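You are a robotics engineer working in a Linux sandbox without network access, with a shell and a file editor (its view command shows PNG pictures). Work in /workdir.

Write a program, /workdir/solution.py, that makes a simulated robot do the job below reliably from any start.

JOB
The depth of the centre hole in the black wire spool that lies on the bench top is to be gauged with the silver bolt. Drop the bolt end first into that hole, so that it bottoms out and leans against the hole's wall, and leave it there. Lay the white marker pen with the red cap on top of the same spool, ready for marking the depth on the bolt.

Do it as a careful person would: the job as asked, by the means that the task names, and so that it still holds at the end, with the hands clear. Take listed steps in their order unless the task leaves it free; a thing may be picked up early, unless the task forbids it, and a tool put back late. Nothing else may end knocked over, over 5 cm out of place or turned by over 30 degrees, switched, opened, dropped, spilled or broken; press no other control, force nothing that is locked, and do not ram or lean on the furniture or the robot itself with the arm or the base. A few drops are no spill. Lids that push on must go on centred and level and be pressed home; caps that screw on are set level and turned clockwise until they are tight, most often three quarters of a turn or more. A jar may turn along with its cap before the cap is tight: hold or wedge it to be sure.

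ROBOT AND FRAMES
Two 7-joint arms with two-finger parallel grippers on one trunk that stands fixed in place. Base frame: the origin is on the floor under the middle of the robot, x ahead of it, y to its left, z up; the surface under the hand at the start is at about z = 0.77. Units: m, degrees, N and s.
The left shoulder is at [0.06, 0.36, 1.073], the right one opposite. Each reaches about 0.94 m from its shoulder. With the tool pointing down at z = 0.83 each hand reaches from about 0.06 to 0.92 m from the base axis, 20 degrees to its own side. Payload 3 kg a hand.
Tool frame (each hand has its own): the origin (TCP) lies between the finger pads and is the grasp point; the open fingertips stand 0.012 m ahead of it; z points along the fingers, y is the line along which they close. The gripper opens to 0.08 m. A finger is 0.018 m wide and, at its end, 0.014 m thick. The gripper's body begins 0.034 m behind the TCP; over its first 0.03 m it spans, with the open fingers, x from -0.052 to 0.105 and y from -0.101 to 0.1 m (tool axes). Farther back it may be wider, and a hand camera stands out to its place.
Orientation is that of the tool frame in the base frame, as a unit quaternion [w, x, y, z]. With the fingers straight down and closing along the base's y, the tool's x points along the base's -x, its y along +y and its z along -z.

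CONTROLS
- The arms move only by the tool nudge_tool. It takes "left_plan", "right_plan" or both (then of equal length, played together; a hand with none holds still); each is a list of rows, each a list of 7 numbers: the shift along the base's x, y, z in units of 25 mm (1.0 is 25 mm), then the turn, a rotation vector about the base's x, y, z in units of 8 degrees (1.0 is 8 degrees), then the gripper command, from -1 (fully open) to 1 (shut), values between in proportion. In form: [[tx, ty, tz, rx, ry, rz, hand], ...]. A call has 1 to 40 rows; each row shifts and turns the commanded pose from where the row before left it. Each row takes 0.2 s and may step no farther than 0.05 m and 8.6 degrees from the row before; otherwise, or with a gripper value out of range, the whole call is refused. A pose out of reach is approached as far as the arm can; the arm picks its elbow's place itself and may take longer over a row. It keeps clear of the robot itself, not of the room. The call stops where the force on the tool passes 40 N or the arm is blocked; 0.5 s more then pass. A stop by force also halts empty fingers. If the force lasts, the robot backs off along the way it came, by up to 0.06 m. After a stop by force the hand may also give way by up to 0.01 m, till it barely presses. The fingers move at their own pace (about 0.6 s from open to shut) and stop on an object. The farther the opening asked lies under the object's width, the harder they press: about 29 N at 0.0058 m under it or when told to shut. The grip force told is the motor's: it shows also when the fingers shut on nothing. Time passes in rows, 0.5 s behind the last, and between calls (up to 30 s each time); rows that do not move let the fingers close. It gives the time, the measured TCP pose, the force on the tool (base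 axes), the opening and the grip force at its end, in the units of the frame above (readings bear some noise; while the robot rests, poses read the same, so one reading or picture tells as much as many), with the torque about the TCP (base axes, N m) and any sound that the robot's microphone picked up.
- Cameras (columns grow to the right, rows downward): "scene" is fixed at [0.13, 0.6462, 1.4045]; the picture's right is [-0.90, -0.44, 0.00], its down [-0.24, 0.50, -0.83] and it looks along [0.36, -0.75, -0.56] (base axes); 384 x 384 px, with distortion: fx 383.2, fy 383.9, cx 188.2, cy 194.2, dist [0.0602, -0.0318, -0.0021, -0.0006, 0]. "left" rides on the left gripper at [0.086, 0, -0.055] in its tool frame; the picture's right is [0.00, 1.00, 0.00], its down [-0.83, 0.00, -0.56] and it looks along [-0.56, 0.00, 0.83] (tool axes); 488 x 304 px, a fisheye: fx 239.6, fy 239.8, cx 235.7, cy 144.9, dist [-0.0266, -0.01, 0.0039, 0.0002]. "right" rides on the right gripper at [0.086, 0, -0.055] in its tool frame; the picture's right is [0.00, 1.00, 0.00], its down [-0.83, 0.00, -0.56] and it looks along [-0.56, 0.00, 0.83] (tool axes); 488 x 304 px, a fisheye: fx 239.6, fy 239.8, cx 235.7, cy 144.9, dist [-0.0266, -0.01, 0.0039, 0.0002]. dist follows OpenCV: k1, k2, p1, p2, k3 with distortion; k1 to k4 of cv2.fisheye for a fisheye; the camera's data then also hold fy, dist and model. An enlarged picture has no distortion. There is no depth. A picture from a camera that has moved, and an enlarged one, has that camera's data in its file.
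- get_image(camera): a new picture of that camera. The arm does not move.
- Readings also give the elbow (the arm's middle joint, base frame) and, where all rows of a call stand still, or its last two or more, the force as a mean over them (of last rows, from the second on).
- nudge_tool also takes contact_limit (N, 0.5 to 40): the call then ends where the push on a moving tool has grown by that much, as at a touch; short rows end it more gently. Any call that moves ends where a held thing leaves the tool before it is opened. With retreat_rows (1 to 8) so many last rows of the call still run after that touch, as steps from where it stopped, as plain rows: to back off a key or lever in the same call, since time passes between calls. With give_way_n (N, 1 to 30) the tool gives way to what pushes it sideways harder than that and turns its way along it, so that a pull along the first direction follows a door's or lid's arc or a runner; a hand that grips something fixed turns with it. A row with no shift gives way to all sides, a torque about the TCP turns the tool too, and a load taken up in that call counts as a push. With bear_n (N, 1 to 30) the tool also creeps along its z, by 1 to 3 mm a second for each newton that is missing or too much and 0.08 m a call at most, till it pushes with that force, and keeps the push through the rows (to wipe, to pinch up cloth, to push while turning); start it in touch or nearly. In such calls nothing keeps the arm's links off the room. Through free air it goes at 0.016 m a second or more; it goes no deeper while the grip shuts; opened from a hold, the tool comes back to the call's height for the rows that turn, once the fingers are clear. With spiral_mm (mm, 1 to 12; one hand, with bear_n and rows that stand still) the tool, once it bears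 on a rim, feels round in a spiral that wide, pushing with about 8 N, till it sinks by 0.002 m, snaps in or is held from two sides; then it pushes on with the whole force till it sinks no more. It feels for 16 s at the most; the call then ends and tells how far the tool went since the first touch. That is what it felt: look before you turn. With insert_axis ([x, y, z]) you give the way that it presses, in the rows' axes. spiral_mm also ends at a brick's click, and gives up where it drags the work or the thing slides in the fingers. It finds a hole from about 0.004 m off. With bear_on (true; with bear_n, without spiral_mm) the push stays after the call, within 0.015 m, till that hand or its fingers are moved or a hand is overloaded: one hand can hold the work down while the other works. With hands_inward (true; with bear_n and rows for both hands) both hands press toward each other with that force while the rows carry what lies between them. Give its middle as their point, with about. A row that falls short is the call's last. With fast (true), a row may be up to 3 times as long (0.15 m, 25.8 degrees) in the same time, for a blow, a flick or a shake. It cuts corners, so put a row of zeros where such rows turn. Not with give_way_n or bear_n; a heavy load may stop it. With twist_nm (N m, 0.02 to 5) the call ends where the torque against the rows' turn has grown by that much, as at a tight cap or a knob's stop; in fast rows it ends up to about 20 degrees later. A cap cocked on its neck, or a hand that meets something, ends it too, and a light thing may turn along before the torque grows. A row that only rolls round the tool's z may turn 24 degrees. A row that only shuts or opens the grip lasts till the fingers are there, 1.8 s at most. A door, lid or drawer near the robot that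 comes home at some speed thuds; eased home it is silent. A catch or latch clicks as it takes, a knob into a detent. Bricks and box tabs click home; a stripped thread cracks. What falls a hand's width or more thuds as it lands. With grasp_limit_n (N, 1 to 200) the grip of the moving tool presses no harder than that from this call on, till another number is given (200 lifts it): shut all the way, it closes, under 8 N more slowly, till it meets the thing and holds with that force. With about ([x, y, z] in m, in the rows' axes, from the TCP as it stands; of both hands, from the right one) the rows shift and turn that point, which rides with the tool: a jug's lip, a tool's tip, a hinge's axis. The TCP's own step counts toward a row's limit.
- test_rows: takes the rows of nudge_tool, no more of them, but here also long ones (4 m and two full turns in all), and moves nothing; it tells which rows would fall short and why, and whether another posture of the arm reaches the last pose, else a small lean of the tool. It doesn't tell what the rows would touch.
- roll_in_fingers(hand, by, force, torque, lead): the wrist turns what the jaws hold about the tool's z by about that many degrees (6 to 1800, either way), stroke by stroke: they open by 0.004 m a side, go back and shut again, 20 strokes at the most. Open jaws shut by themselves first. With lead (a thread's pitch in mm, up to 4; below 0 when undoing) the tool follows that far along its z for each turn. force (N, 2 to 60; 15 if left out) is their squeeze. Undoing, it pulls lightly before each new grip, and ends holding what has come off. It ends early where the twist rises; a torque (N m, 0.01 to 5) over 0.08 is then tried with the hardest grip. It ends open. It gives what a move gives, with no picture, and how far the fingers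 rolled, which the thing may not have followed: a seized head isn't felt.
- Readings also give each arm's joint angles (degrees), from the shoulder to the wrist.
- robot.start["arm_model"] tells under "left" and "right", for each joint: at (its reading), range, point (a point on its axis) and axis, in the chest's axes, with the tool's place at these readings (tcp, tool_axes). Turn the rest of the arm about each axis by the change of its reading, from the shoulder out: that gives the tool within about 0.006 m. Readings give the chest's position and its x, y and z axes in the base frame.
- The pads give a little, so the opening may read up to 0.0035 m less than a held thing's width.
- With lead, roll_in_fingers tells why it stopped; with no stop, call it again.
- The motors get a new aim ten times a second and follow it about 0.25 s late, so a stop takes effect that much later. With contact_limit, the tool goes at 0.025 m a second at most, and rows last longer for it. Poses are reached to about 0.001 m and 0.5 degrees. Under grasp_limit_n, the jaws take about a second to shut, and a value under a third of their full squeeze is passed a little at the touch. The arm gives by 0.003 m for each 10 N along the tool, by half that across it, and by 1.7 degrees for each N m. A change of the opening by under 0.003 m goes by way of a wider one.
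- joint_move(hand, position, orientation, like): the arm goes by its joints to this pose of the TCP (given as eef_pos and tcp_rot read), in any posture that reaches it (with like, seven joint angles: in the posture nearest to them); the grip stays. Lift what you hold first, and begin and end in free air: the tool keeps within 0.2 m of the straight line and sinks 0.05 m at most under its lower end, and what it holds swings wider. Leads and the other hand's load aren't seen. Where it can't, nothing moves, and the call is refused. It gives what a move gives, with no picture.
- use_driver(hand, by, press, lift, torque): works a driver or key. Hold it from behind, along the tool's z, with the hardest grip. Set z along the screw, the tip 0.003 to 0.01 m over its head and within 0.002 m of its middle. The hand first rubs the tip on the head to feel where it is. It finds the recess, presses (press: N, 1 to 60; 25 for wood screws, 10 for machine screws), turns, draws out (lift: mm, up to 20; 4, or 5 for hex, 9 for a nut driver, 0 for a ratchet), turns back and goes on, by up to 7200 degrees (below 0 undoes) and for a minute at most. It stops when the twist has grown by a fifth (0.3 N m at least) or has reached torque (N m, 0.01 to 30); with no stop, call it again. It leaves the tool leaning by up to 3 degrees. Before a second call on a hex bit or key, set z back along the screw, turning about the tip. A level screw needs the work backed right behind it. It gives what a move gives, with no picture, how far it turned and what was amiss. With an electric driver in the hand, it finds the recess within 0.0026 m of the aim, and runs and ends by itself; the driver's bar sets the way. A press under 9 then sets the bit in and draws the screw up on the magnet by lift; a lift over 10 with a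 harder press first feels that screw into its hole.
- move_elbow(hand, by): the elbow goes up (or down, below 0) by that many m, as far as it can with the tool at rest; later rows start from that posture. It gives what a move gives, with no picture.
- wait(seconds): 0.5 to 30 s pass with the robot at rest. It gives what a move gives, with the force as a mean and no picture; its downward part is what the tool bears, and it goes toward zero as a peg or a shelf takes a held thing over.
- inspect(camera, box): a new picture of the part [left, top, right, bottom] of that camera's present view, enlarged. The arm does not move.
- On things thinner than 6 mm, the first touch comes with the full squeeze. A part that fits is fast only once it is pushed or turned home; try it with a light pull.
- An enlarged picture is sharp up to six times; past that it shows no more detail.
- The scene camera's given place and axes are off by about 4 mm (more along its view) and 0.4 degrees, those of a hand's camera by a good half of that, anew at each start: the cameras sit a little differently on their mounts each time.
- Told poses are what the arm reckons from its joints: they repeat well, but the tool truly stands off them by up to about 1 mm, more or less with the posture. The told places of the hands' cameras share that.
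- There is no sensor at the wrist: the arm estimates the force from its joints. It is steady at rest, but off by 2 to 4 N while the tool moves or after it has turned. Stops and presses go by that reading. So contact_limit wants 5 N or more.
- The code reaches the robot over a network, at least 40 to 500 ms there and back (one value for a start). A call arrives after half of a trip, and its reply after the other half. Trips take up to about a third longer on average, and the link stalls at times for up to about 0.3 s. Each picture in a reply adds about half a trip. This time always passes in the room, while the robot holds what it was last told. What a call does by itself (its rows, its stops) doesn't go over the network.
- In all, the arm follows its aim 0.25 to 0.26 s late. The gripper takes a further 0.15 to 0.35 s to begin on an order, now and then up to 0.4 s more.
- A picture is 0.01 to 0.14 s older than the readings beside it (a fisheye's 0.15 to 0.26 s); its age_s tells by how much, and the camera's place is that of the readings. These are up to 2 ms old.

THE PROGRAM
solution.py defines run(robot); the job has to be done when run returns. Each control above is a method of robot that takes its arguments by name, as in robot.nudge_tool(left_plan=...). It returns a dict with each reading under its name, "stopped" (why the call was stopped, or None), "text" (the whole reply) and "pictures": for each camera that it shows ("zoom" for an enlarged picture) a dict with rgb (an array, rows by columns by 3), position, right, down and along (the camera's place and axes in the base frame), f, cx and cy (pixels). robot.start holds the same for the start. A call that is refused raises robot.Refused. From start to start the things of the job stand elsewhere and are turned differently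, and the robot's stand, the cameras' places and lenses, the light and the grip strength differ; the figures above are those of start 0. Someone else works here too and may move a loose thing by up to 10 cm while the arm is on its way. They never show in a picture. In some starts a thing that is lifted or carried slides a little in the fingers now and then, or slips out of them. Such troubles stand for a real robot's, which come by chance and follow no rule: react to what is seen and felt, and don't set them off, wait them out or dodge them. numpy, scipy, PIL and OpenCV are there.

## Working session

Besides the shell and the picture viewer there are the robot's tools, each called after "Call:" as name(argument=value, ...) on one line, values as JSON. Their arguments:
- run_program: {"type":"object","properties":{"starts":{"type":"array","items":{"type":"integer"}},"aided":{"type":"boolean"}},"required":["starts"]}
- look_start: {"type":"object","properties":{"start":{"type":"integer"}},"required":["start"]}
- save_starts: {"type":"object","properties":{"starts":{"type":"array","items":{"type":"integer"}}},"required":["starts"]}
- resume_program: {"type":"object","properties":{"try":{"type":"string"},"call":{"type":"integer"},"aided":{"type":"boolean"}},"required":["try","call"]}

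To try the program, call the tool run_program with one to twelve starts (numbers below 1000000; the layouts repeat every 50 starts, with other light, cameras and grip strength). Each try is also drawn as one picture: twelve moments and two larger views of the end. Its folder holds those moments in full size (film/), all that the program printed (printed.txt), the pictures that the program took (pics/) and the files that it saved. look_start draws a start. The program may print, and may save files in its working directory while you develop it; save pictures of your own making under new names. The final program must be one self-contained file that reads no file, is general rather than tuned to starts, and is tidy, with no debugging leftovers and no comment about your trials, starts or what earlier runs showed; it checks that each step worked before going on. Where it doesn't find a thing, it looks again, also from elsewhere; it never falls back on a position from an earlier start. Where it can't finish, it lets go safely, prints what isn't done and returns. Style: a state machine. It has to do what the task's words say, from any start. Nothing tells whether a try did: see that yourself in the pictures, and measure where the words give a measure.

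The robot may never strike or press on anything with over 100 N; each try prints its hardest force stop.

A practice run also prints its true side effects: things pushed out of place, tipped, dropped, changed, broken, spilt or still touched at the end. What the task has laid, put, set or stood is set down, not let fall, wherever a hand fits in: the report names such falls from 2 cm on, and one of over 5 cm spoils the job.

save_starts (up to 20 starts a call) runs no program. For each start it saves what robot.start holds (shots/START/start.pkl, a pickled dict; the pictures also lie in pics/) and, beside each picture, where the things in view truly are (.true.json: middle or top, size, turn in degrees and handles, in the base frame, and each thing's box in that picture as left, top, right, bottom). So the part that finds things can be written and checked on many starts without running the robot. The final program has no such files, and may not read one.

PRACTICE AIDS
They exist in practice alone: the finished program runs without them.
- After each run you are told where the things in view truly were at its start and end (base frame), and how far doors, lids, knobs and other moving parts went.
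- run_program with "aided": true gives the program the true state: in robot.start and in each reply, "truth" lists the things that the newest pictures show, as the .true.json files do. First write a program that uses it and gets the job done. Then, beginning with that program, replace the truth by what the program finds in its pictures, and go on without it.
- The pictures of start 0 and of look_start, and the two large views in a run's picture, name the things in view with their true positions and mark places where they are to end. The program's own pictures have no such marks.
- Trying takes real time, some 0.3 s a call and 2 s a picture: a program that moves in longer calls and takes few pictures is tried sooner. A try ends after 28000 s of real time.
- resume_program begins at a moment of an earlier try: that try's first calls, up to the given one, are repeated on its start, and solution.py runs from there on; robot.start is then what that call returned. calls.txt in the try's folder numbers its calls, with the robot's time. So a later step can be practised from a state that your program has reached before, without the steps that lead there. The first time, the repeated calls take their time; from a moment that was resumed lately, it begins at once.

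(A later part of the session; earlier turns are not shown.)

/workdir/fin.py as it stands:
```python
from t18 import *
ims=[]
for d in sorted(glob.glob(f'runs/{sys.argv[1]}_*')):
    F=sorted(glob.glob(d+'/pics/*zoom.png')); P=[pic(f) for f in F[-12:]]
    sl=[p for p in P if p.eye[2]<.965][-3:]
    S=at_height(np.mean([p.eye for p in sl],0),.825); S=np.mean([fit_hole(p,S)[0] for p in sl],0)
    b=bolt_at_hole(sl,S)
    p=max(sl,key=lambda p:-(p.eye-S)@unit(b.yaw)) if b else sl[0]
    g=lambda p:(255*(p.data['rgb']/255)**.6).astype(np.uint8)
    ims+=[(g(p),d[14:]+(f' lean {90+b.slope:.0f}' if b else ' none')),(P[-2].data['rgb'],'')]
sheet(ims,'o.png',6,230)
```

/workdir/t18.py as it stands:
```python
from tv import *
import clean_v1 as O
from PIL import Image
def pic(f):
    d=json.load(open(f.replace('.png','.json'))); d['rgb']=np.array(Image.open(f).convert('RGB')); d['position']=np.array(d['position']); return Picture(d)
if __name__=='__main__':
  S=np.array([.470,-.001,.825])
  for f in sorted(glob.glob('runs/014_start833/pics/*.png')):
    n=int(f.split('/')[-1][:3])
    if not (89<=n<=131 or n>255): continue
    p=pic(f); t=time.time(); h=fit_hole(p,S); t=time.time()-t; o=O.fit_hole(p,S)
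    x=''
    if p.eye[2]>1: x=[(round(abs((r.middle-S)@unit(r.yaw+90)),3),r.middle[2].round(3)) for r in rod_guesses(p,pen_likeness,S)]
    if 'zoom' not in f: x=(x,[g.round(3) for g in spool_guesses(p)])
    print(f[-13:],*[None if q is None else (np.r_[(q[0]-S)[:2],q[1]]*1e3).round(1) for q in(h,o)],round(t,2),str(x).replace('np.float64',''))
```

Call:
run_program(starts=[12008,12109,12210,12311,12412,12513,12614,12715,12816,12918,13019,13120])

```text
start 12008: the program ran to its end; ended at 324 s after 147 calls; force stops 0; side effects: none; picture: runs/024_start12008/film.png
truly, at the start (base frame, m): bolt middle [0.477, 0.295, 0.779], turned -90.0 degrees; welding wire spool middle [0.53, 0.0, 0.797], turned -90.0 degrees; marker pen middle [0.509, -0.19, 0.779], turned -143.0 degrees; aluminium test plate middle [0.73, 0.225, 0.773], turned -92.0 degrees; pliers middle [0.672, 0.459, 0.778], turned -94.0 degrees; wire brush middle [0.775, 0.45, 0.79], turned -86.0 degrees; abrasive sponge middle [0.665, -0.27, 0.786]; rusty steel flat bar middle [0.85, 0.315, 0.772], turned -90.0 degrees; torch trigger middle [0.757, -0.183, 0.788], slid to -0.0 (shut 0.0, open 0.005); welding torch middle [0.761, -0.151, 0.788], turned -145.0 degrees; arc switch middle [0.738, 0.635, 0.832], turned to 0.0 degrees (shut 0.0, open 60.0); gas nozzle middle [0.75, 0.012, 0.788], turned -145.0 degrees; front push clamp lever middle [0.977, 0.093, 0.969], turned to -0.0 degrees (shut 0.0, open 72.0)
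truly, at the end (base frame, m): bolt middle [0.529, -0.007, 0.799], turned 95.0 degrees; welding wire spool middle [0.53, 0.0, 0.797], turned -90.0 degrees; marker pen middle [0.499, 0.032, 0.834], turned -135.0 degrees; pliers middle [0.672, 0.459, 0.778], turned -94.0 degrees
truly, parts that move: torch trigger slides from 0 (shut) to 5 (open) mm: -0 at the start, -0 to -0 on the way, -0 at the end; arc switch turns from 0 (shut) to 60 (open) degrees: 0 at the start, 0 to 0 on the way, 0 at the end; front push clamp lever turns from 0 (shut) to 72 (open) degrees: -0 at the start, -0 to -0 on the way, -0 at the end; work lamp switch turns from 0 (shut) to 60 (open) degrees: 60 at the start, 60 to 60 on the way, 60 at the end
drop_bolt: the held thing slipped out
Done: the bolt leans in the hole and the pen lies on the spool.

start 12109: the program ran to its end; ended at 194 s after 94 calls; force stops 0; side effects: none; picture: runs/024_start12109/film.png
truly, at the start (base frame, m): bolt middle [0.589, 0.243, 0.779], turned 0.0 degrees; welding wire spool middle [0.45, 0.045, 0.797], turned -2.0 degrees; marker pen middle [0.521, -0.206, 0.779], turned 126.0 degrees; abrasive sponge middle [0.665, -0.27, 0.786]; torch trigger middle [0.757, -0.183, 0.788], slid to -0.0 (shut 0.0, open 0.005); welding torch middle [0.761, -0.151, 0.788], turned -145.0 degrees; gas nozzle middle [0.75, 0.012, 0.788], turned -145.0 degrees; aluminium test plate middle [0.73, 0.225, 0.773], turned -92.0 degrees; pliers middle [0.672, 0.459, 0.778], turned -94.0 degrees
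truly, at the end (base frame, m): bolt middle [0.452, 0.04, 0.799], turned 77.0 degrees; welding wire spool middle [0.45, 0.045, 0.797], turned -2.0 degrees; marker pen middle [0.488, 0.066, 0.834], turned 120.0 degrees; pliers middle [0.672, 0.459, 0.778], turned -94.0 degrees
truly, parts that move: torch trigger slides from 0 (shut) to 5 (open) mm: -0 at the start, -0 to -0 on the way, -0 at the end; front push clamp lever turns from 0 (shut) to 72 (open) degrees: -0 at the start, -0 to -0 on the way, -0 at the end; front push clamp link turns from 0 (shut) to 36 (open) degrees: -0 at the start, -0 to -0 on the way, -0 at the end; arc switch turns from 0 (shut) to 60 (open) degrees: 0 at the start, 0 to 0 on the way, 0 at the end
Done: the bolt leans in the hole and the pen lies on the spool.

start 12210: the program ran to its end; ended at 209 s after 104 calls; force stops 0; side effects: none; picture: runs/024_start12210/film.png
truly, at the start (base frame, m): bolt middle [0.472, 0.368, 0.779], turned 27.0 degrees; welding wire spool middle [0.504, 0.034, 0.797], turned -86.0 degrees; marker pen middle [0.472, -0.232, 0.779], turned 173.0 degrees; abrasive sponge middle [0.715, -0.32, 0.786]; torch trigger middle [0.807, -0.233, 0.788], slid to -0.0 (shut 0.0, open 0.005); gas nozzle middle [0.8, -0.038, 0.788], turned -145.0 degrees; welding torch middle [0.811, -0.201, 0.788], turned -145.0 degrees; pliers middle [0.722, 0.409, 0.778], turned -94.0 degrees; aluminium test plate middle [0.78, 0.175, 0.773], turned -92.0 degrees; wire brush middle [0.825, 0.4, 0.79], turned -86.0 degrees
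truly, at the end (base frame, m): bolt middle [0.505, 0.027, 0.799], turned 83.0 degrees; welding wire spool middle [0.504, 0.034, 0.797], turned -86.0 degrees; marker pen middle [0.505, 0.078, 0.834], turned 180.0 degrees
truly, parts that move: torch trigger slides from 0 (shut) to 5 (open) mm: -0 at the start, -0 to -0 on the way, -0 at the end; arc switch turns from 0 (shut) to 60 (open) degrees: 0 at the start, 0 to 0 on the way, 0 at the end; work lamp switch turns from 0 (shut) to 60 (open) degrees: 60 at the start, 60 to 60 on the way, 60 at the end
The bolt has moved.
Done: the bolt leans in the hole and the pen lies on the spool.

start 12311: the program ran to its end; ended at 199 s after 94 calls; force stops 0; side effects: none; picture: runs/024_start12311/film.png
truly, at the start (base frame, m): bolt middle [0.453, 0.286, 0.779], turned -93.0 degrees; welding wire spool middle [0.417, -0.001, 0.797], turned -3.0 degrees; marker pen middle [0.416, -0.258, 0.779], turned 159.0 degrees; abrasive sponge middle [0.615, -0.27, 0.786]; torch trigger middle [0.707, -0.183, 0.788], slid to -0.0 (shut 0.0, open 0.005); welding torch middle [0.711, -0.151, 0.788], turned -145.0 degrees; aluminium test plate middle [0.68, 0.225, 0.773], turned -92.0 degrees; gas nozzle middle [0.7, 0.012, 0.788], turned -145.0 degrees; front push clamp lever middle [0.927, 0.093, 0.969], turned to -0.0 degrees (shut 0.0, open 72.0); wire brush middle [0.725, 0.45, 0.79], turned -86.0 degrees; rusty steel flat bar middle [0.8, 0.315, 0.772], turned -90.0 degrees; pliers middle [0.622, 0.459, 0.778], turned -94.0 degrees; front push clamp link middle [0.939, 0.093, 0.938], turned to -0.0 degrees (shut 0.0, open 36.0)
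truly, at the end (base frame, m): bolt middle [0.418, -0.007, 0.799], turned 78.0 degrees; welding wire spool middle [0.417, -0.001, 0.797], turned -3.0 degrees; marker pen middle [0.429, 0.041, 0.834], turned 165.0 degrees; pliers middle [0.622, 0.459, 0.778], turned -94.0 degrees; abrasive sponge middle [0.615, -0.27, 0.786]; arc switch middle [0.688, 0.635, 0.832], turned to 0.0 degrees (shut 0.0, open 60.0)
truly, parts that move: torch trigger slides from 0 (shut) to 5 (open) mm: -0 at the start, -0 to -0 on the way, -0 at the end; front push clamp lever turns from 0 (shut) to 72 (open) degrees: -0 at the start, -0 to -0 on the way, -0 at the end; front push clamp link turns from 0 (shut) to 36 (open) degrees: -0 at the start, -0 to -0 on the way, -0 at the end; arc switch turns from 0 (shut) to 60 (open) degrees: 0 at the start, 0 to 0 on the way, 0 at the end
Done: the bolt leans in the hole and the pen lies on the spool.

start 12412: the program ran to its end; ended at 208 s after 94 calls; force stops 0; side effects: none; picture: runs/024_start12412/film.png
truly, at the start (base frame, m): bolt middle [0.443, 0.234, 0.779], turned -145.0 degrees; welding wire spool middle [0.53, 0.05, 0.797], turned -90.0 degrees; marker pen middle [0.401, -0.174, 0.779], turned 67.0 degrees; abrasive sponge middle [0.665, -0.22, 0.786]; aluminium test plate middle [0.73, 0.275, 0.773], turned -92.0 degrees; torch trigger middle [0.757, -0.133, 0.788], slid to -0.0 (shut 0.0, open 0.005); welding torch middle [0.761, -0.101, 0.788], turned -145.0 degrees; gas nozzle middle [0.75, 0.062, 0.788], turned -145.0 degrees
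truly, at the end (base frame, m): bolt middle [0.529, 0.045, 0.799], turned 61.0 degrees; welding wire spool middle [0.53, 0.05, 0.797], turned -90.0 degrees; marker pen middle [0.574, 0.036, 0.834], turned 75.0 degrees; pliers middle [0.672, 0.509, 0.778], turned -94.0 degrees
truly, parts that move: torch trigger slides from 0 (shut) to 5 (open) mm: -0 at the start, -0 to -0 on the way, -0 at the end; front push clamp lever turns from 0 (shut) to 72 (open) degrees: -0 at the start, -0 to -0 on the way, -0 at the end; front push clamp link turns from 0 (shut) to 36 (open) degrees: -0 at the start, -0 to -0 on the way, -0 at the end
Done: the bolt leans in the hole and the pen lies on the spool.

start 12513: the program ran to its end; ended at 207 s after 94 calls; force stops 0; side effects: none; picture: runs/024_start12513/film.png
truly, at the start (base frame, m): bolt middle [0.453, 0.265, 0.779], turned -60.0 degrees; welding wire spool middle [0.458, 0.09, 0.797], turned 0.0 degrees; marker pen middle [0.493, -0.112, 0.779], turned -171.0 degrees; pliers middle [0.672, 0.51, 0.778], turned -94.0 degrees; abrasive sponge middle [0.665, -0.22, 0.786]; wire brush middle [0.775, 0.5, 0.79], turned -86.0 degrees; aluminium test plate middle [0.73, 0.275, 0.773], turned -92.0 degrees; torch trigger middle [0.757, -0.133, 0.788], slid to -0.0 (shut 0.0, open 0.005); gas nozzle middle [0.75, 0.062, 0.788], turned -145.0 degrees; welding torch middle [0.761, -0.101, 0.788], turned -145.0 degrees; arc switch middle [0.738, 0.685, 0.832], turned to 0.0 degrees (shut 0.0, open 60.0); rusty steel flat bar middle [0.85, 0.365, 0.772], turned -90.0 degrees
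truly, at the end (base frame, m): bolt middle [0.456, 0.086, 0.799], turned 65.0 degrees; welding wire spool middle [0.458, 0.09, 0.797], turned 0.0 degrees; marker pen middle [0.448, 0.132, 0.834], turned -165.0 degrees; pliers middle [0.672, 0.51, 0.778], turned -94.0 degrees
truly, parts that move: torch trigger slides from 0 (shut) to 5 (open) mm: -0 at the start, -0 to -0 on the way, -0 at the end; arc switch turns from 0 (shut) to 60 (open) degrees: 0 at the start, 0 to 0 on the way, 0 at the end
Done: the bolt leans in the hole and the pen lies on the spool.

start 12614: the program ran to its end; ended at 291 s after 146 calls; force stops 0; side effects: none; picture: runs/024_start12614/film.png
truly, at the start (base frame, m): bolt middle [0.523, 0.202, 0.779], turned 17.0 degrees; welding wire spool middle [0.48, -0.05, 0.797], turned -90.0 degrees; marker pen middle [0.435, -0.34, 0.779], turned -8.0 degrees; abrasive sponge middle [0.615, -0.32, 0.786]; aluminium test plate middle [0.68, 0.175, 0.773], turned -92.0 degrees; torch trigger middle [0.707, -0.233, 0.788], slid to -0.0 (shut 0.0, open 0.005); welding torch middle [0.711, -0.201, 0.788], turned -145.0 degrees; gas nozzle middle [0.7, -0.038, 0.788], turned -145.0 degrees; front push clamp lever middle [0.927, 0.043, 0.969], turned to -0.0 degrees (shut 0.0, open 72.0); front push clamp link middle [0.939, 0.043, 0.938], turned to -0.0 degrees (shut 0.0, open 36.0); wire brush middle [0.725, 0.4, 0.79], turned -86.0 degrees; rusty steel flat bar middle [0.8, 0.265, 0.772], turned -90.0 degrees
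truly, at the end (base frame, m): bolt middle [0.476, -0.057, 0.799], turned 39.0 degrees; welding wire spool middle [0.48, -0.05, 0.797], turned -90.0 degrees; marker pen middle [0.479, -0.009, 0.834], turned 0.0 degrees; pliers middle [0.622, 0.41, 0.778], turned -94.0 degrees; abrasive sponge middle [0.615, -0.32, 0.786]; arc switch middle [0.688, 0.585, 0.832], turned to 0.0 degrees (shut 0.0, open 60.0)
truly, parts that move: torch trigger slides from 0 (shut) to 5 (open) mm: -0 at the start, -0 to -0 on the way, -0 at the end; front push clamp lever turns from 0 (shut) to 72 (open) degrees: -0 at the start, -0 to -0 on the way, -0 at the end; front push clamp link turns from 0 (shut) to 36 (open) degrees: -0 at the start, -0 to -0 on the way, -0 at the end; arc switch turns from 0 (shut) to 60 (open) degrees: 0 at the start, 0 to 0 on the way, 0 at the end
drop_bolt: the held thing slipped out
drop_bolt: the held thing slipped out
Done: the bolt leans in the hole and the pen lies on the spool.

start 12715: the program ran to its end; ended at 243 s after 112 calls; force stops 0; side effects: none; picture: runs/024_start12715/film.png
truly, at the start (base frame, m): bolt middle [0.625, 0.233, 0.779], turned 139.0 degrees; welding wire spool middle [0.58, 0.05, 0.797], turned -90.0 degrees; marker pen middle [0.587, -0.19, 0.779], turned 98.0 degrees; abrasive sponge middle [0.715, -0.22, 0.786]; torch trigger middle [0.807, -0.133, 0.788], slid to -0.0 (shut 0.0, open 0.005); welding torch middle [0.811, -0.101, 0.788], turned -145.0 degrees; gas nozzle middle [0.8, 0.062, 0.788], turned -145.0 degrees; aluminium test plate middle [0.78, 0.275, 0.773], turned -92.0 degrees; pliers middle [0.722, 0.509, 0.778], turned -94.0 degrees
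truly, at the end (base frame, m): bolt middle [0.578, 0.047, 0.799], turned 90.0 degrees; welding wire spool middle [0.58, 0.05, 0.797], turned -90.0 degrees; marker pen middle [0.538, 0.048, 0.834], turned 90.0 degrees
truly, parts that move: torch trigger slides from 0 (shut) to 5 (open) mm: -0 at the start, -0 to -0 on the way, -0 at the end
Done: the bolt leans in the hole and the pen lies on the spool.

start 12816: the program ran to its end; ended at 270 s after 139 calls; force stops 0; side effects: none; picture: runs/024_start12816/film.png
truly, at the start (base frame, m): bolt middle [0.508, 0.115, 0.779], turned 142.0 degrees; welding wire spool middle [0.509, -0.128, 0.797], turned 87.0 degrees; marker pen middle [0.521, -0.33, 0.779], turned -160.0 degrees; abrasive sponge middle [0.715, -0.32, 0.786]; torch trigger middle [0.807, -0.233, 0.788], slid to -0.0 (shut 0.0, open 0.005); welding torch middle [0.811, -0.201, 0.788], turned -145.0 degrees
truly, at the end (base frame, m): bolt middle [0.512, -0.135, 0.799], turned 98.0 degrees; welding wire spool middle [0.509, -0.128, 0.797], turned 87.0 degrees; marker pen middle [0.487, -0.089, 0.834], turned -150.0 degrees
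truly, parts that move: torch trigger slides from 0 (shut) to 5 (open) mm: -0 at the start, -0 to -0 on the way, -0 at the end
The bolt has moved.
drop_bolt: the held thing slipped out
Done: the bolt leans in the hole and the pen lies on the spool.

start 12918: the program ran to its end; ended at 212 s after 94 calls; force stops 0; side effects: none; picture: runs/024_start12918/film.png
truly, at the start (base frame, m): bolt middle [0.549, 0.157, 0.779], turned 18.0 degrees; welding wire spool middle [0.48, -0.05, 0.797], turned -90.0 degrees; marker pen middle [0.363, -0.303, 0.779], turned -76.0 degrees; abrasive sponge middle [0.615, -0.32, 0.786]; torch trigger middle [0.707, -0.233, 0.788], slid to -0.0 (shut 0.0, open 0.005); welding torch middle [0.711, -0.201, 0.788], turned -145.0 degrees; aluminium test plate middle [0.68, 0.175, 0.773], turned -92.0 degrees; pliers middle [0.622, 0.41, 0.778], turned -94.0 degrees; wire brush middle [0.725, 0.4, 0.79], turned -86.0 degrees
truly, at the end (base frame, m): bolt middle [0.476, -0.053, 0.799], turned 40.0 degrees; welding wire spool middle [0.48, -0.05, 0.797], turned -90.0 degrees; marker pen middle [0.521, -0.037, 0.834], turned -75.0 degrees; pliers middle [0.622, 0.41, 0.778], turned -94.0 degrees; abrasive sponge middle [0.615, -0.32, 0.786]; arc switch middle [0.688, 0.585, 0.832], turned to 0.0 degrees (shut 0.0, open 60.0)
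truly, parts that move: torch trigger slides from 0 (shut) to 5 (open) mm: -0 at the start, -0 to -0 on the way, -0 at the end; front push clamp lever turns from 0 (shut) to 72 (open) degrees: -0 at the start, -0 to -0 on the way, -0 at the end; front push clamp link turns from 0 (shut) to 36 (open) degrees: -0 at the start, -0 to -0 on the way, -0 at the end; arc switch turns from 0 (shut) to 60 (open) degrees: 0 at the start, 0 to 0 on the way, 0 at the end
Done: the bolt leans in the hole and the pen lies on the spool.

start 13019: the program ran to its end; ended at 199 s after 94 calls; force stops 0; side effects: none; picture: runs/024_start13019/film.png
truly, at the start (base frame, m): bolt middle [0.486, 0.299, 0.779], turned 151.0 degrees; welding wire spool middle [0.48, 0.05, 0.797], turned -90.0 degrees; marker pen middle [0.416, -0.252, 0.779], turned 174.0 degrees; torch trigger middle [0.707, -0.133, 0.788], slid to -0.0 (shut 0.0, open 0.005); welding torch middle [0.711, -0.101, 0.788], turned -145.0 degrees; abrasive sponge middle [0.615, -0.22, 0.786]; gas nozzle middle [0.7, 0.062, 0.788], turned -145.0 degrees; aluminium test plate middle [0.68, 0.275, 0.773], turned -92.0 degrees; front push clamp lever middle [0.927, 0.143, 0.969], turned to -0.0 degrees (shut 0.0, open 72.0); front push clamp link middle [0.939, 0.143, 0.938], turned to -0.0 degrees (shut 0.0, open 36.0)
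truly, at the end (base frame, m): bolt middle [0.479, 0.044, 0.799], turned 85.0 degrees; welding wire spool middle [0.48, 0.05, 0.797], turned -90.0 degrees; marker pen middle [0.481, 0.095, 0.834], turned 180.0 degrees; pliers middle [0.622, 0.51, 0.778], turned -94.0 degrees
truly, parts that move: torch trigger slides from 0 (shut) to 5 (open) mm: -0 at the start, -0 to -0 on the way, -0 at the end; front push clamp lever turns from 0 (shut) to 72 (open) degrees: -0 at the start, -0 to -0 on the way, -0 at the end; front push clamp link turns from 0 (shut) to 36 (open) degrees: -0 at the start, -0 to -0 on the way, -0 at the end; arc switch turns from 0 (shut) to 60 (open) degrees: 0 at the start, 0 to 0 on the way, 0 at the end
Done: the bolt leans in the hole and the pen lies on the spool.

start 13120: the program ran to its end; ended at 208 s after 104 calls; force stops 0; side effects: none; picture: runs/024_start13120/film.png
truly, at the start (base frame, m): bolt middle [0.576, 0.261, 0.779], turned -77.0 degrees; welding wire spool middle [0.404, -0.015, 0.797], turned -9.0 degrees; marker pen middle [0.426, -0.326, 0.779], turned 18.0 degrees; abrasive sponge middle [0.615, -0.32, 0.786]; torch trigger middle [0.707, -0.233, 0.788], slid to -0.0 (shut 0.0, open 0.005); aluminium test plate middle [0.68, 0.175, 0.773], turned -92.0 degrees; pliers middle [0.622, 0.41, 0.778], turned -94.0 degrees; wire brush middle [0.725, 0.4, 0.79], turned -86.0 degrees; welding torch middle [0.711, -0.201, 0.788], turned -145.0 degrees; gas nozzle middle [0.7, -0.038, 0.788], turned -145.0 degrees; rusty steel flat bar middle [0.8, 0.265, 0.772], turned -90.0 degrees
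truly, at the end (base frame, m): bolt middle [0.402, -0.019, 0.799], turned 56.0 degrees; welding wire spool middle [0.404, -0.015, 0.797], turned -9.0 degrees; marker pen middle [0.392, 0.025, 0.834], turned 15.0 degrees; pliers middle [0.622, 0.41, 0.778], turned -94.0 degrees; abrasive sponge middle [0.615, -0.32, 0.786]; arc switch middle [0.688, 0.585, 0.832], turned to 0.0 degrees (shut 0.0, open 60.0)
truly, parts that move: torch trigger slides from 0 (shut) to 5 (open) mm: -0 at the start, -0 to -0 on the way, -0 at the end; arc switch turns from 0 (shut) to 60 (open) degrees: 0 at the start, 0 to 0 on the way, 0 at the end; front push clamp lever turns from 0 (shut) to 72 (open) degrees: -0 at the start, -0 to -0 on the way, -0 at the end; front push clamp link turns from 0 (shut) to 36 (open) degrees: -0 at the start, -0 to -0 on the way, -0 at the end; work lamp switch turns from 0 (shut) to 60 (open) degrees: 60 at the start, 60 to 60 on the way, 60 at the end
The bolt has moved.
Done: the bolt leans in the hole and the pen lies on the spool.
```

View /workdir/o3.png

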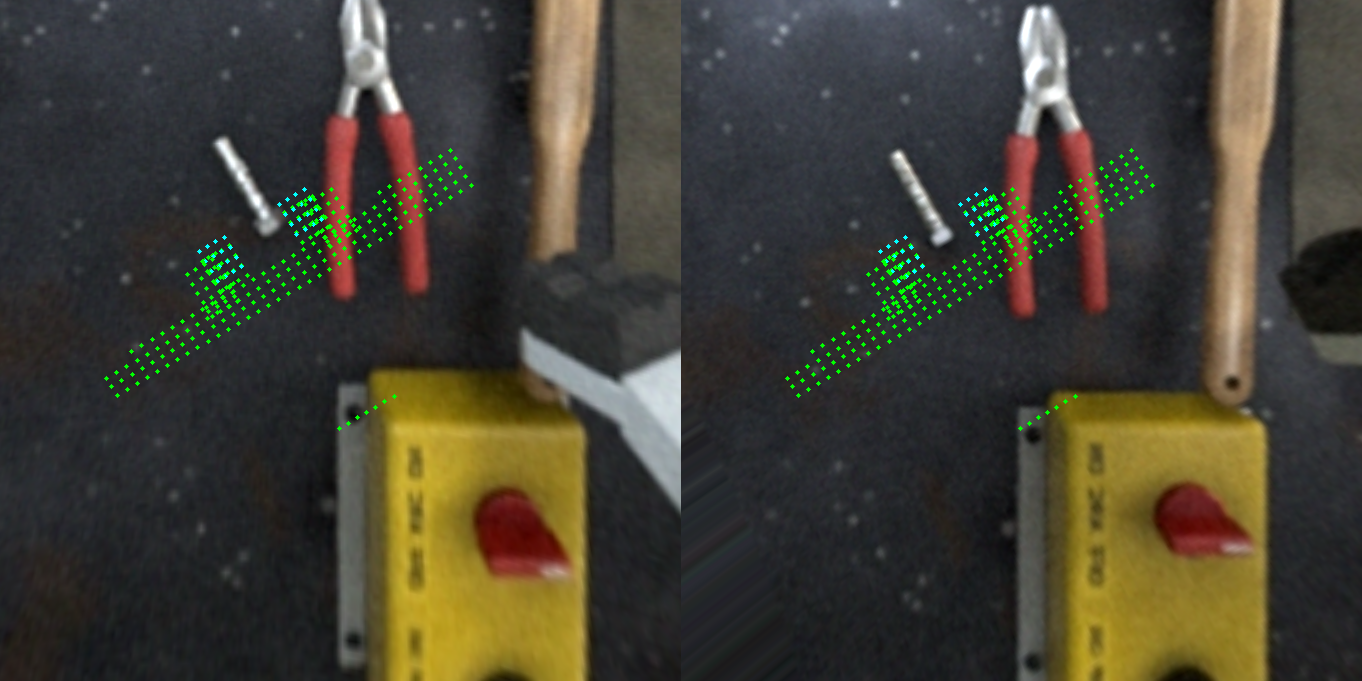

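```bash
cd /workdir && python3 fin.py 024 && cp o.png o24.png
```

```text
(no output)
```

View /workdir/o24.png

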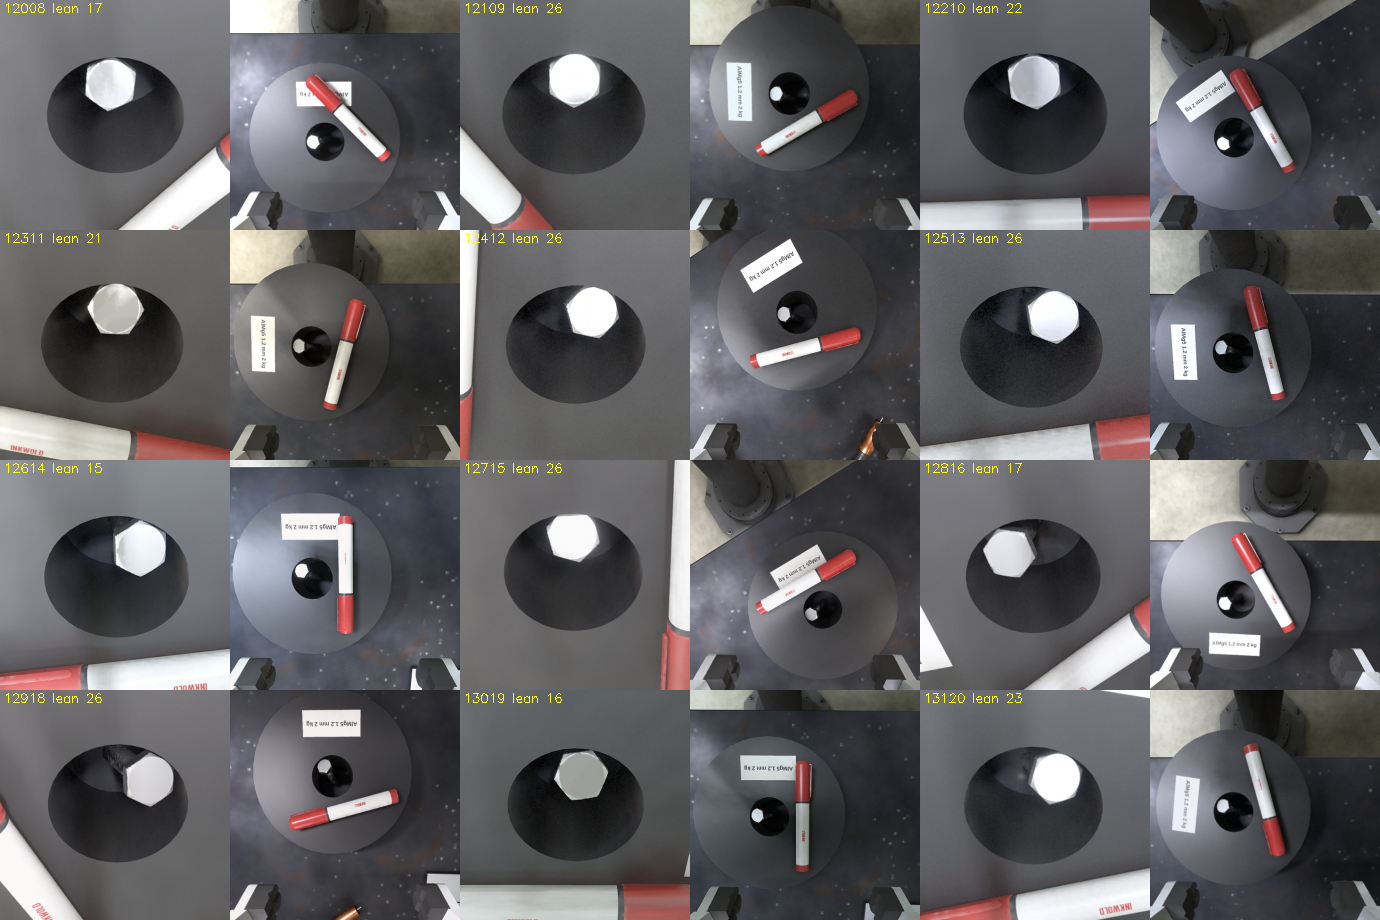

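Call:
run_program(starts=[14021,14124,14228,14329,14431,14538,14640])

```text
start 14021: the program ran to its end; ended at 242 s after 105 calls; force stops 0; side effects: none; picture: runs/025_start14021/film.png
truly, at the start (base frame, m): bolt middle [0.738, 0.062, 0.779], turned 144.0 degrees; welding wire spool middle [0.487, 0.153, 0.797], turned -13.0 degrees; marker pen middle [0.415, -0.301, 0.779], turned 99.0 degrees; abrasive sponge middle [0.665, -0.32, 0.786]; aluminium test plate middle [0.73, 0.175, 0.773], turned -92.0 degrees; torch trigger middle [0.757, -0.233, 0.788], slid to -0.0 (shut 0.0, open 0.005); welding torch middle [0.761, -0.201, 0.788], turned -145.0 degrees; pliers middle [0.672, 0.41, 0.778], turned -94.0 degrees; gas nozzle middle [0.75, -0.038, 0.788], turned -145.0 degrees; wire brush middle [0.775, 0.4, 0.79], turned -86.0 degrees; rusty steel flat bar middle [0.85, 0.265, 0.772], turned -90.0 degrees
truly, at the end (base frame, m): bolt middle [0.492, 0.146, 0.799], turned 90.0 degrees; welding wire spool middle [0.487, 0.153, 0.797], turned -13.0 degrees; marker pen middle [0.448, 0.142, 0.834], turned 105.0 degrees; pliers middle [0.672, 0.41, 0.778], turned -94.0 degrees; abrasive sponge middle [0.665, -0.32, 0.786]
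truly, parts that move: torch trigger slides from 0 (shut) to 5 (open) mm: -0 at the start, -0 to -0 on the way, -0 at the end; front push clamp lever turns from 0 (shut) to 72 (open) degrees: -0 at the start, -0 to -0 on the way, -0 at the end; front push clamp link turns from 0 (shut) to 36 (open) degrees: -0 at the start, -0 to -0 on the way, -0 at the end; front push clamp plunger slides from 0 (shut) to 35 (open) mm: 0.7 at the start, 0.7 to 0.7 on the way, 0.7 at the end
The bolt has moved.
Done: the bolt leans in the hole and the pen lies on the spool.

start 14124: the program ran to its end; ended at 205 s after 94 calls; force stops 0; side effects: none; picture: runs/025_start14124/film.png
truly, at the start (base frame, m): bolt middle [0.461, 0.27, 0.779], turned -70.0 degrees; welding wire spool middle [0.458, 0.103, 0.797], turned 80.0 degrees; marker pen middle [0.416, -0.21, 0.779], turned -70.0 degrees; aluminium test plate middle [0.73, 0.225, 0.773], turned -92.0 degrees; pliers middle [0.672, 0.459, 0.778], turned -94.0 degrees; abrasive sponge middle [0.665, -0.27, 0.786]; torch trigger middle [0.757, -0.183, 0.788], slid to -0.0 (shut 0.0, open 0.005); wire brush middle [0.775, 0.45, 0.79], turned -86.0 degrees; welding torch middle [0.761, -0.151, 0.788], turned -145.0 degrees; gas nozzle middle [0.75, 0.012, 0.788], turned -145.0 degrees; rusty steel flat bar middle [0.85, 0.315, 0.772], turned -90.0 degrees
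truly, at the end (base frame, m): bolt middle [0.457, 0.098, 0.799], turned 69.0 degrees; welding wire spool middle [0.458, 0.103, 0.797], turned 80.0 degrees; marker pen middle [0.497, 0.115, 0.834], turned -75.0 degrees; pliers middle [0.672, 0.459, 0.778], turned -94.0 degrees
truly, parts that move: torch trigger slides from 0 (shut) to 5 (open) mm: -0 at the start, -0 to -0 on the way, -0 at the end; arc switch turns from 0 (shut) to 60 (open) degrees: 0 at the start, 0 to 0 on the way, 0 at the end
Done: the bolt leans in the hole and the pen lies on the spool.

start 14228: the program ran to its end; ended at 441 s after 298 calls; force stops 0; side effects: none; picture: runs/025_start14228/film.png
truly, at the start (base frame, m): bolt middle [0.467, 0.081, 0.779], turned 7.0 degrees; welding wire spool middle [0.53, -0.05, 0.797], turned -90.0 degrees; marker pen middle [0.492, -0.307, 0.779], turned -168.0 degrees; abrasive sponge middle [0.665, -0.32, 0.786]; aluminium test plate middle [0.73, 0.175, 0.773], turned -92.0 degrees; torch trigger middle [0.757, -0.233, 0.788], slid to -0.0 (shut 0.0, open 0.005); welding torch middle [0.761, -0.201, 0.788], turned -145.0 degrees; gas nozzle middle [0.75, -0.038, 0.788], turned -145.0 degrees; pliers middle [0.672, 0.41, 0.778], turned -94.0 degrees; wire brush middle [0.775, 0.4, 0.79], turned -86.0 degrees
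truly, at the end (base frame, m): bolt middle [0.55, -0.016, 0.854], turned 80.0 degrees; welding wire spool middle [0.53, -0.05, 0.797], turned -90.0 degrees; marker pen middle [0.492, -0.307, 0.779], turned -168.0 degrees; pliers middle [0.672, 0.41, 0.778], turned -94.0 degrees; abrasive sponge middle [0.665, -0.32, 0.786]
truly, parts that move: torch trigger slides from 0 (shut) to 5 (open) mm: -0 at the start, -0 to -0 on the way, -0 at the end; front push clamp plunger slides from 0 (shut) to 35 (open) mm: 0.7 at the start, 0.7 to 0.7 on the way, 0.7 at the end; front push clamp lever turns from 0 (shut) to 72 (open) degrees: -0 at the start, -0 to -0 on the way, -0 at the end; front push clamp link turns from 0 (shut) to 36 (open) degrees: -0 at the start, -0 to -0 on the way, -0 at the end; arc switch turns from 0 (shut) to 60 (open) degrees: 0 at the start, 0 to 0 on the way, 0 at the end; work lamp switch turns from 0 (shut) to 60 (open) degrees: 60 at the start, 60 to 60 on the way, 60 at the end; anti spatter bottle trigger turns from 0 (shut) to 20 (open) degrees: -0 at the start, -0 to -0 on the way, -0 at the end
drop_bolt: the held thing slipped out
The bolt is nowhere to be seen.
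Not done: the bolt is not seen to lean in the hole.
Not done: the pen is not seen to lie on the spool.

start 14329: the program ran to its end; ended at 286 s after 137 calls; force stops 0; side effects: none; picture: runs/025_start14329/film.png
truly, at the start (base frame, m): bolt middle [0.739, 0.158, 0.779], turned -40.0 degrees; welding wire spool middle [0.58, 0.05, 0.797], turned -90.0 degrees; marker pen middle [0.553, -0.175, 0.779], turned -44.0 degrees; abrasive sponge middle [0.715, -0.22, 0.786]; torch trigger middle [0.807, -0.133, 0.788], slid to -0.0 (shut 0.0, open 0.005); welding torch middle [0.811, -0.101, 0.788], turned -145.0 degrees; aluminium test plate middle [0.78, 0.275, 0.773], turned -92.0 degrees; gas nozzle middle [0.8, 0.062, 0.788], turned -145.0 degrees; wire brush middle [0.825, 0.5, 0.79], turned -86.0 degrees; pliers middle [0.722, 0.509, 0.778], turned -94.0 degrees; front push clamp lever middle [1.027, 0.143, 0.969], turned to -0.0 degrees (shut 0.0, open 72.0)
truly, at the end (base frame, m): bolt middle [0.579, 0.046, 0.799], turned 71.0 degrees; welding wire spool middle [0.58, 0.05, 0.797], turned -90.0 degrees; marker pen middle [0.608, 0.082, 0.834], turned -45.0 degrees
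truly, parts that move: torch trigger slides from 0 (shut) to 5 (open) mm: -0 at the start, -0 to -0 on the way, -0 at the end; front push clamp lever turns from 0 (shut) to 72 (open) degrees: -0 at the start, -0 to -0 on the way, -0 at the end; front push clamp plunger slides from 0 (shut) to 35 (open) mm: 0.7 at the start, 0.7 to 0.7 on the way, 0.7 at the end; front push clamp link turns from 0 (shut) to 36 (open) degrees: -0 at the start, -0 to -0 on the way, -0 at the end
The bolt has moved.
The bolt has moved.
Done: the bolt leans in the hole and the pen lies on the spool.

start 14431: the program ran to its end; ended at 231 s after 107 calls; force stops 0; side effects: none; picture: runs/025_start14431/film.png
truly, at the start (base frame, m): bolt middle [0.695, 0.087, 0.779], turned -115.0 degrees; welding wire spool middle [0.53, 0.0, 0.797], turned -90.0 degrees; marker pen middle [0.444, -0.222, 0.779], turned 132.0 degrees; abrasive sponge middle [0.665, -0.27, 0.786]; aluminium test plate middle [0.73, 0.225, 0.773], turned -92.0 degrees; torch trigger middle [0.757, -0.183, 0.788], slid to -0.0 (shut 0.0, open 0.005); gas nozzle middle [0.75, 0.012, 0.788], turned -145.0 degrees; welding torch middle [0.761, -0.151, 0.788], turned -145.0 degrees; pliers middle [0.672, 0.459, 0.778], turned -94.0 degrees; wire brush middle [0.775, 0.45, 0.79], turned -86.0 degrees
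truly, at the end (base frame, m): bolt middle [0.527, -0.006, 0.799], turned 56.0 degrees; welding wire spool middle [0.53, 0.0, 0.797], turned -90.0 degrees; marker pen middle [0.571, 0.009, 0.834], turned 105.0 degrees; pliers middle [0.672, 0.459, 0.778], turned -94.0 degrees
truly, parts that move: torch trigger slides from 0 (shut) to 5 (open) mm: -0 at the start, -0 to -0 on the way, -0 at the end; front push clamp plunger slides from 0 (shut) to 35 (open) mm: 0.7 at the start, 0.7 to 0.7 on the way, 0.7 at the end
The pen has moved.
Done: the bolt leans in the hole and the pen lies on the spool.

start 14538: the program ran to its end; ended at 267 s after 120 calls; force stops 0; side effects: none; picture: runs/025_start14538/film.png
truly, at the start (base frame, m): bolt middle [0.628, 0.254, 0.779], turned -45.0 degrees; welding wire spool middle [0.507, -0.02, 0.797], turned -96.0 degrees; marker pen middle [0.525, -0.242, 0.779], turned -102.0 degrees; abrasive sponge middle [0.715, -0.27, 0.786]; torch trigger middle [0.807, -0.183, 0.788], slid to -0.0 (shut 0.0, open 0.005); welding torch middle [0.811, -0.151, 0.788], turned -145.0 degrees; aluminium test plate middle [0.78, 0.225, 0.773], turned -92.0 degrees; gas nozzle middle [0.8, 0.012, 0.788], turned -145.0 degrees
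truly, at the end (base frame, m): bolt middle [0.506, -0.013, 0.799], turned -110.0 degrees; welding wire spool middle [0.507, -0.02, 0.797], turned -96.0 degrees; marker pen middle [0.549, -0.029, 0.834], turned -105.0 degrees
truly, parts that move: torch trigger slides from 0 (shut) to 5 (open) mm: -0 at the start, -0 to -0 on the way, -0 at the end; arc switch turns from 0 (shut) to 60 (open) degrees: 0 at the start, 0 to 0 on the way, 0 at the end
drop_bolt: the held thing slipped out
Done: the bolt leans in the hole and the pen lies on the spool.

start 14640: the program ran to its end; ended at 215 s after 104 calls; force stops 0; side effects: none; picture: runs/025_start14640/film.png
truly, at the start (base frame, m): bolt middle [0.499, 0.234, 0.779], turned 139.0 degrees; welding wire spool middle [0.467, 0.05, 0.797], turned 95.0 degrees; marker pen middle [0.494, -0.182, 0.779], turned 165.0 degrees; torch trigger middle [0.757, -0.183, 0.788], slid to -0.0 (shut 0.0, open 0.005); abrasive sponge middle [0.665, -0.27, 0.786]; welding torch middle [0.761, -0.151, 0.788], turned -145.0 degrees; gas nozzle middle [0.75, 0.012, 0.788], turned -145.0 degrees; pliers middle [0.672, 0.46, 0.778], turned -94.0 degrees; aluminium test plate middle [0.73, 0.225, 0.773], turned -92.0 degrees; wire brush middle [0.775, 0.45, 0.79], turned -86.0 degrees; front push clamp lever middle [0.977, 0.093, 0.969], turned to -0.0 degrees (shut 0.0, open 72.0); front push clamp link middle [0.989, 0.093, 0.938], turned to -0.0 degrees (shut 0.0, open 36.0)
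truly, at the end (base frame, m): bolt middle [0.461, 0.047, 0.799], turned 45.0 degrees; welding wire spool middle [0.467, 0.05, 0.797], turned 95.0 degrees; marker pen middle [0.498, 0.021, 0.834], turned -135.0 degrees; pliers middle [0.672, 0.46, 0.778], turned -94.0 degrees
truly, parts that move: torch trigger slides from 0 (shut) to 5 (open) mm: -0 at the start, -0 to -0 on the way, -0 at the end; front push clamp lever turns from 0 (shut) to 72 (open) degrees: -0 at the start, -0 to -0 on the way, -0 at the end; front push clamp link turns from 0 (shut) to 36 (open) degrees: -0 at the start, -0 to -0 on the way, -0 at the end; arc switch turns from 0 (shut) to 60 (open) degrees: 0 at the start, 0 to 0 on the way, 0 at the end
The bolt has moved.
Done: the bolt leans in the hole and the pen lies on the spool.
```

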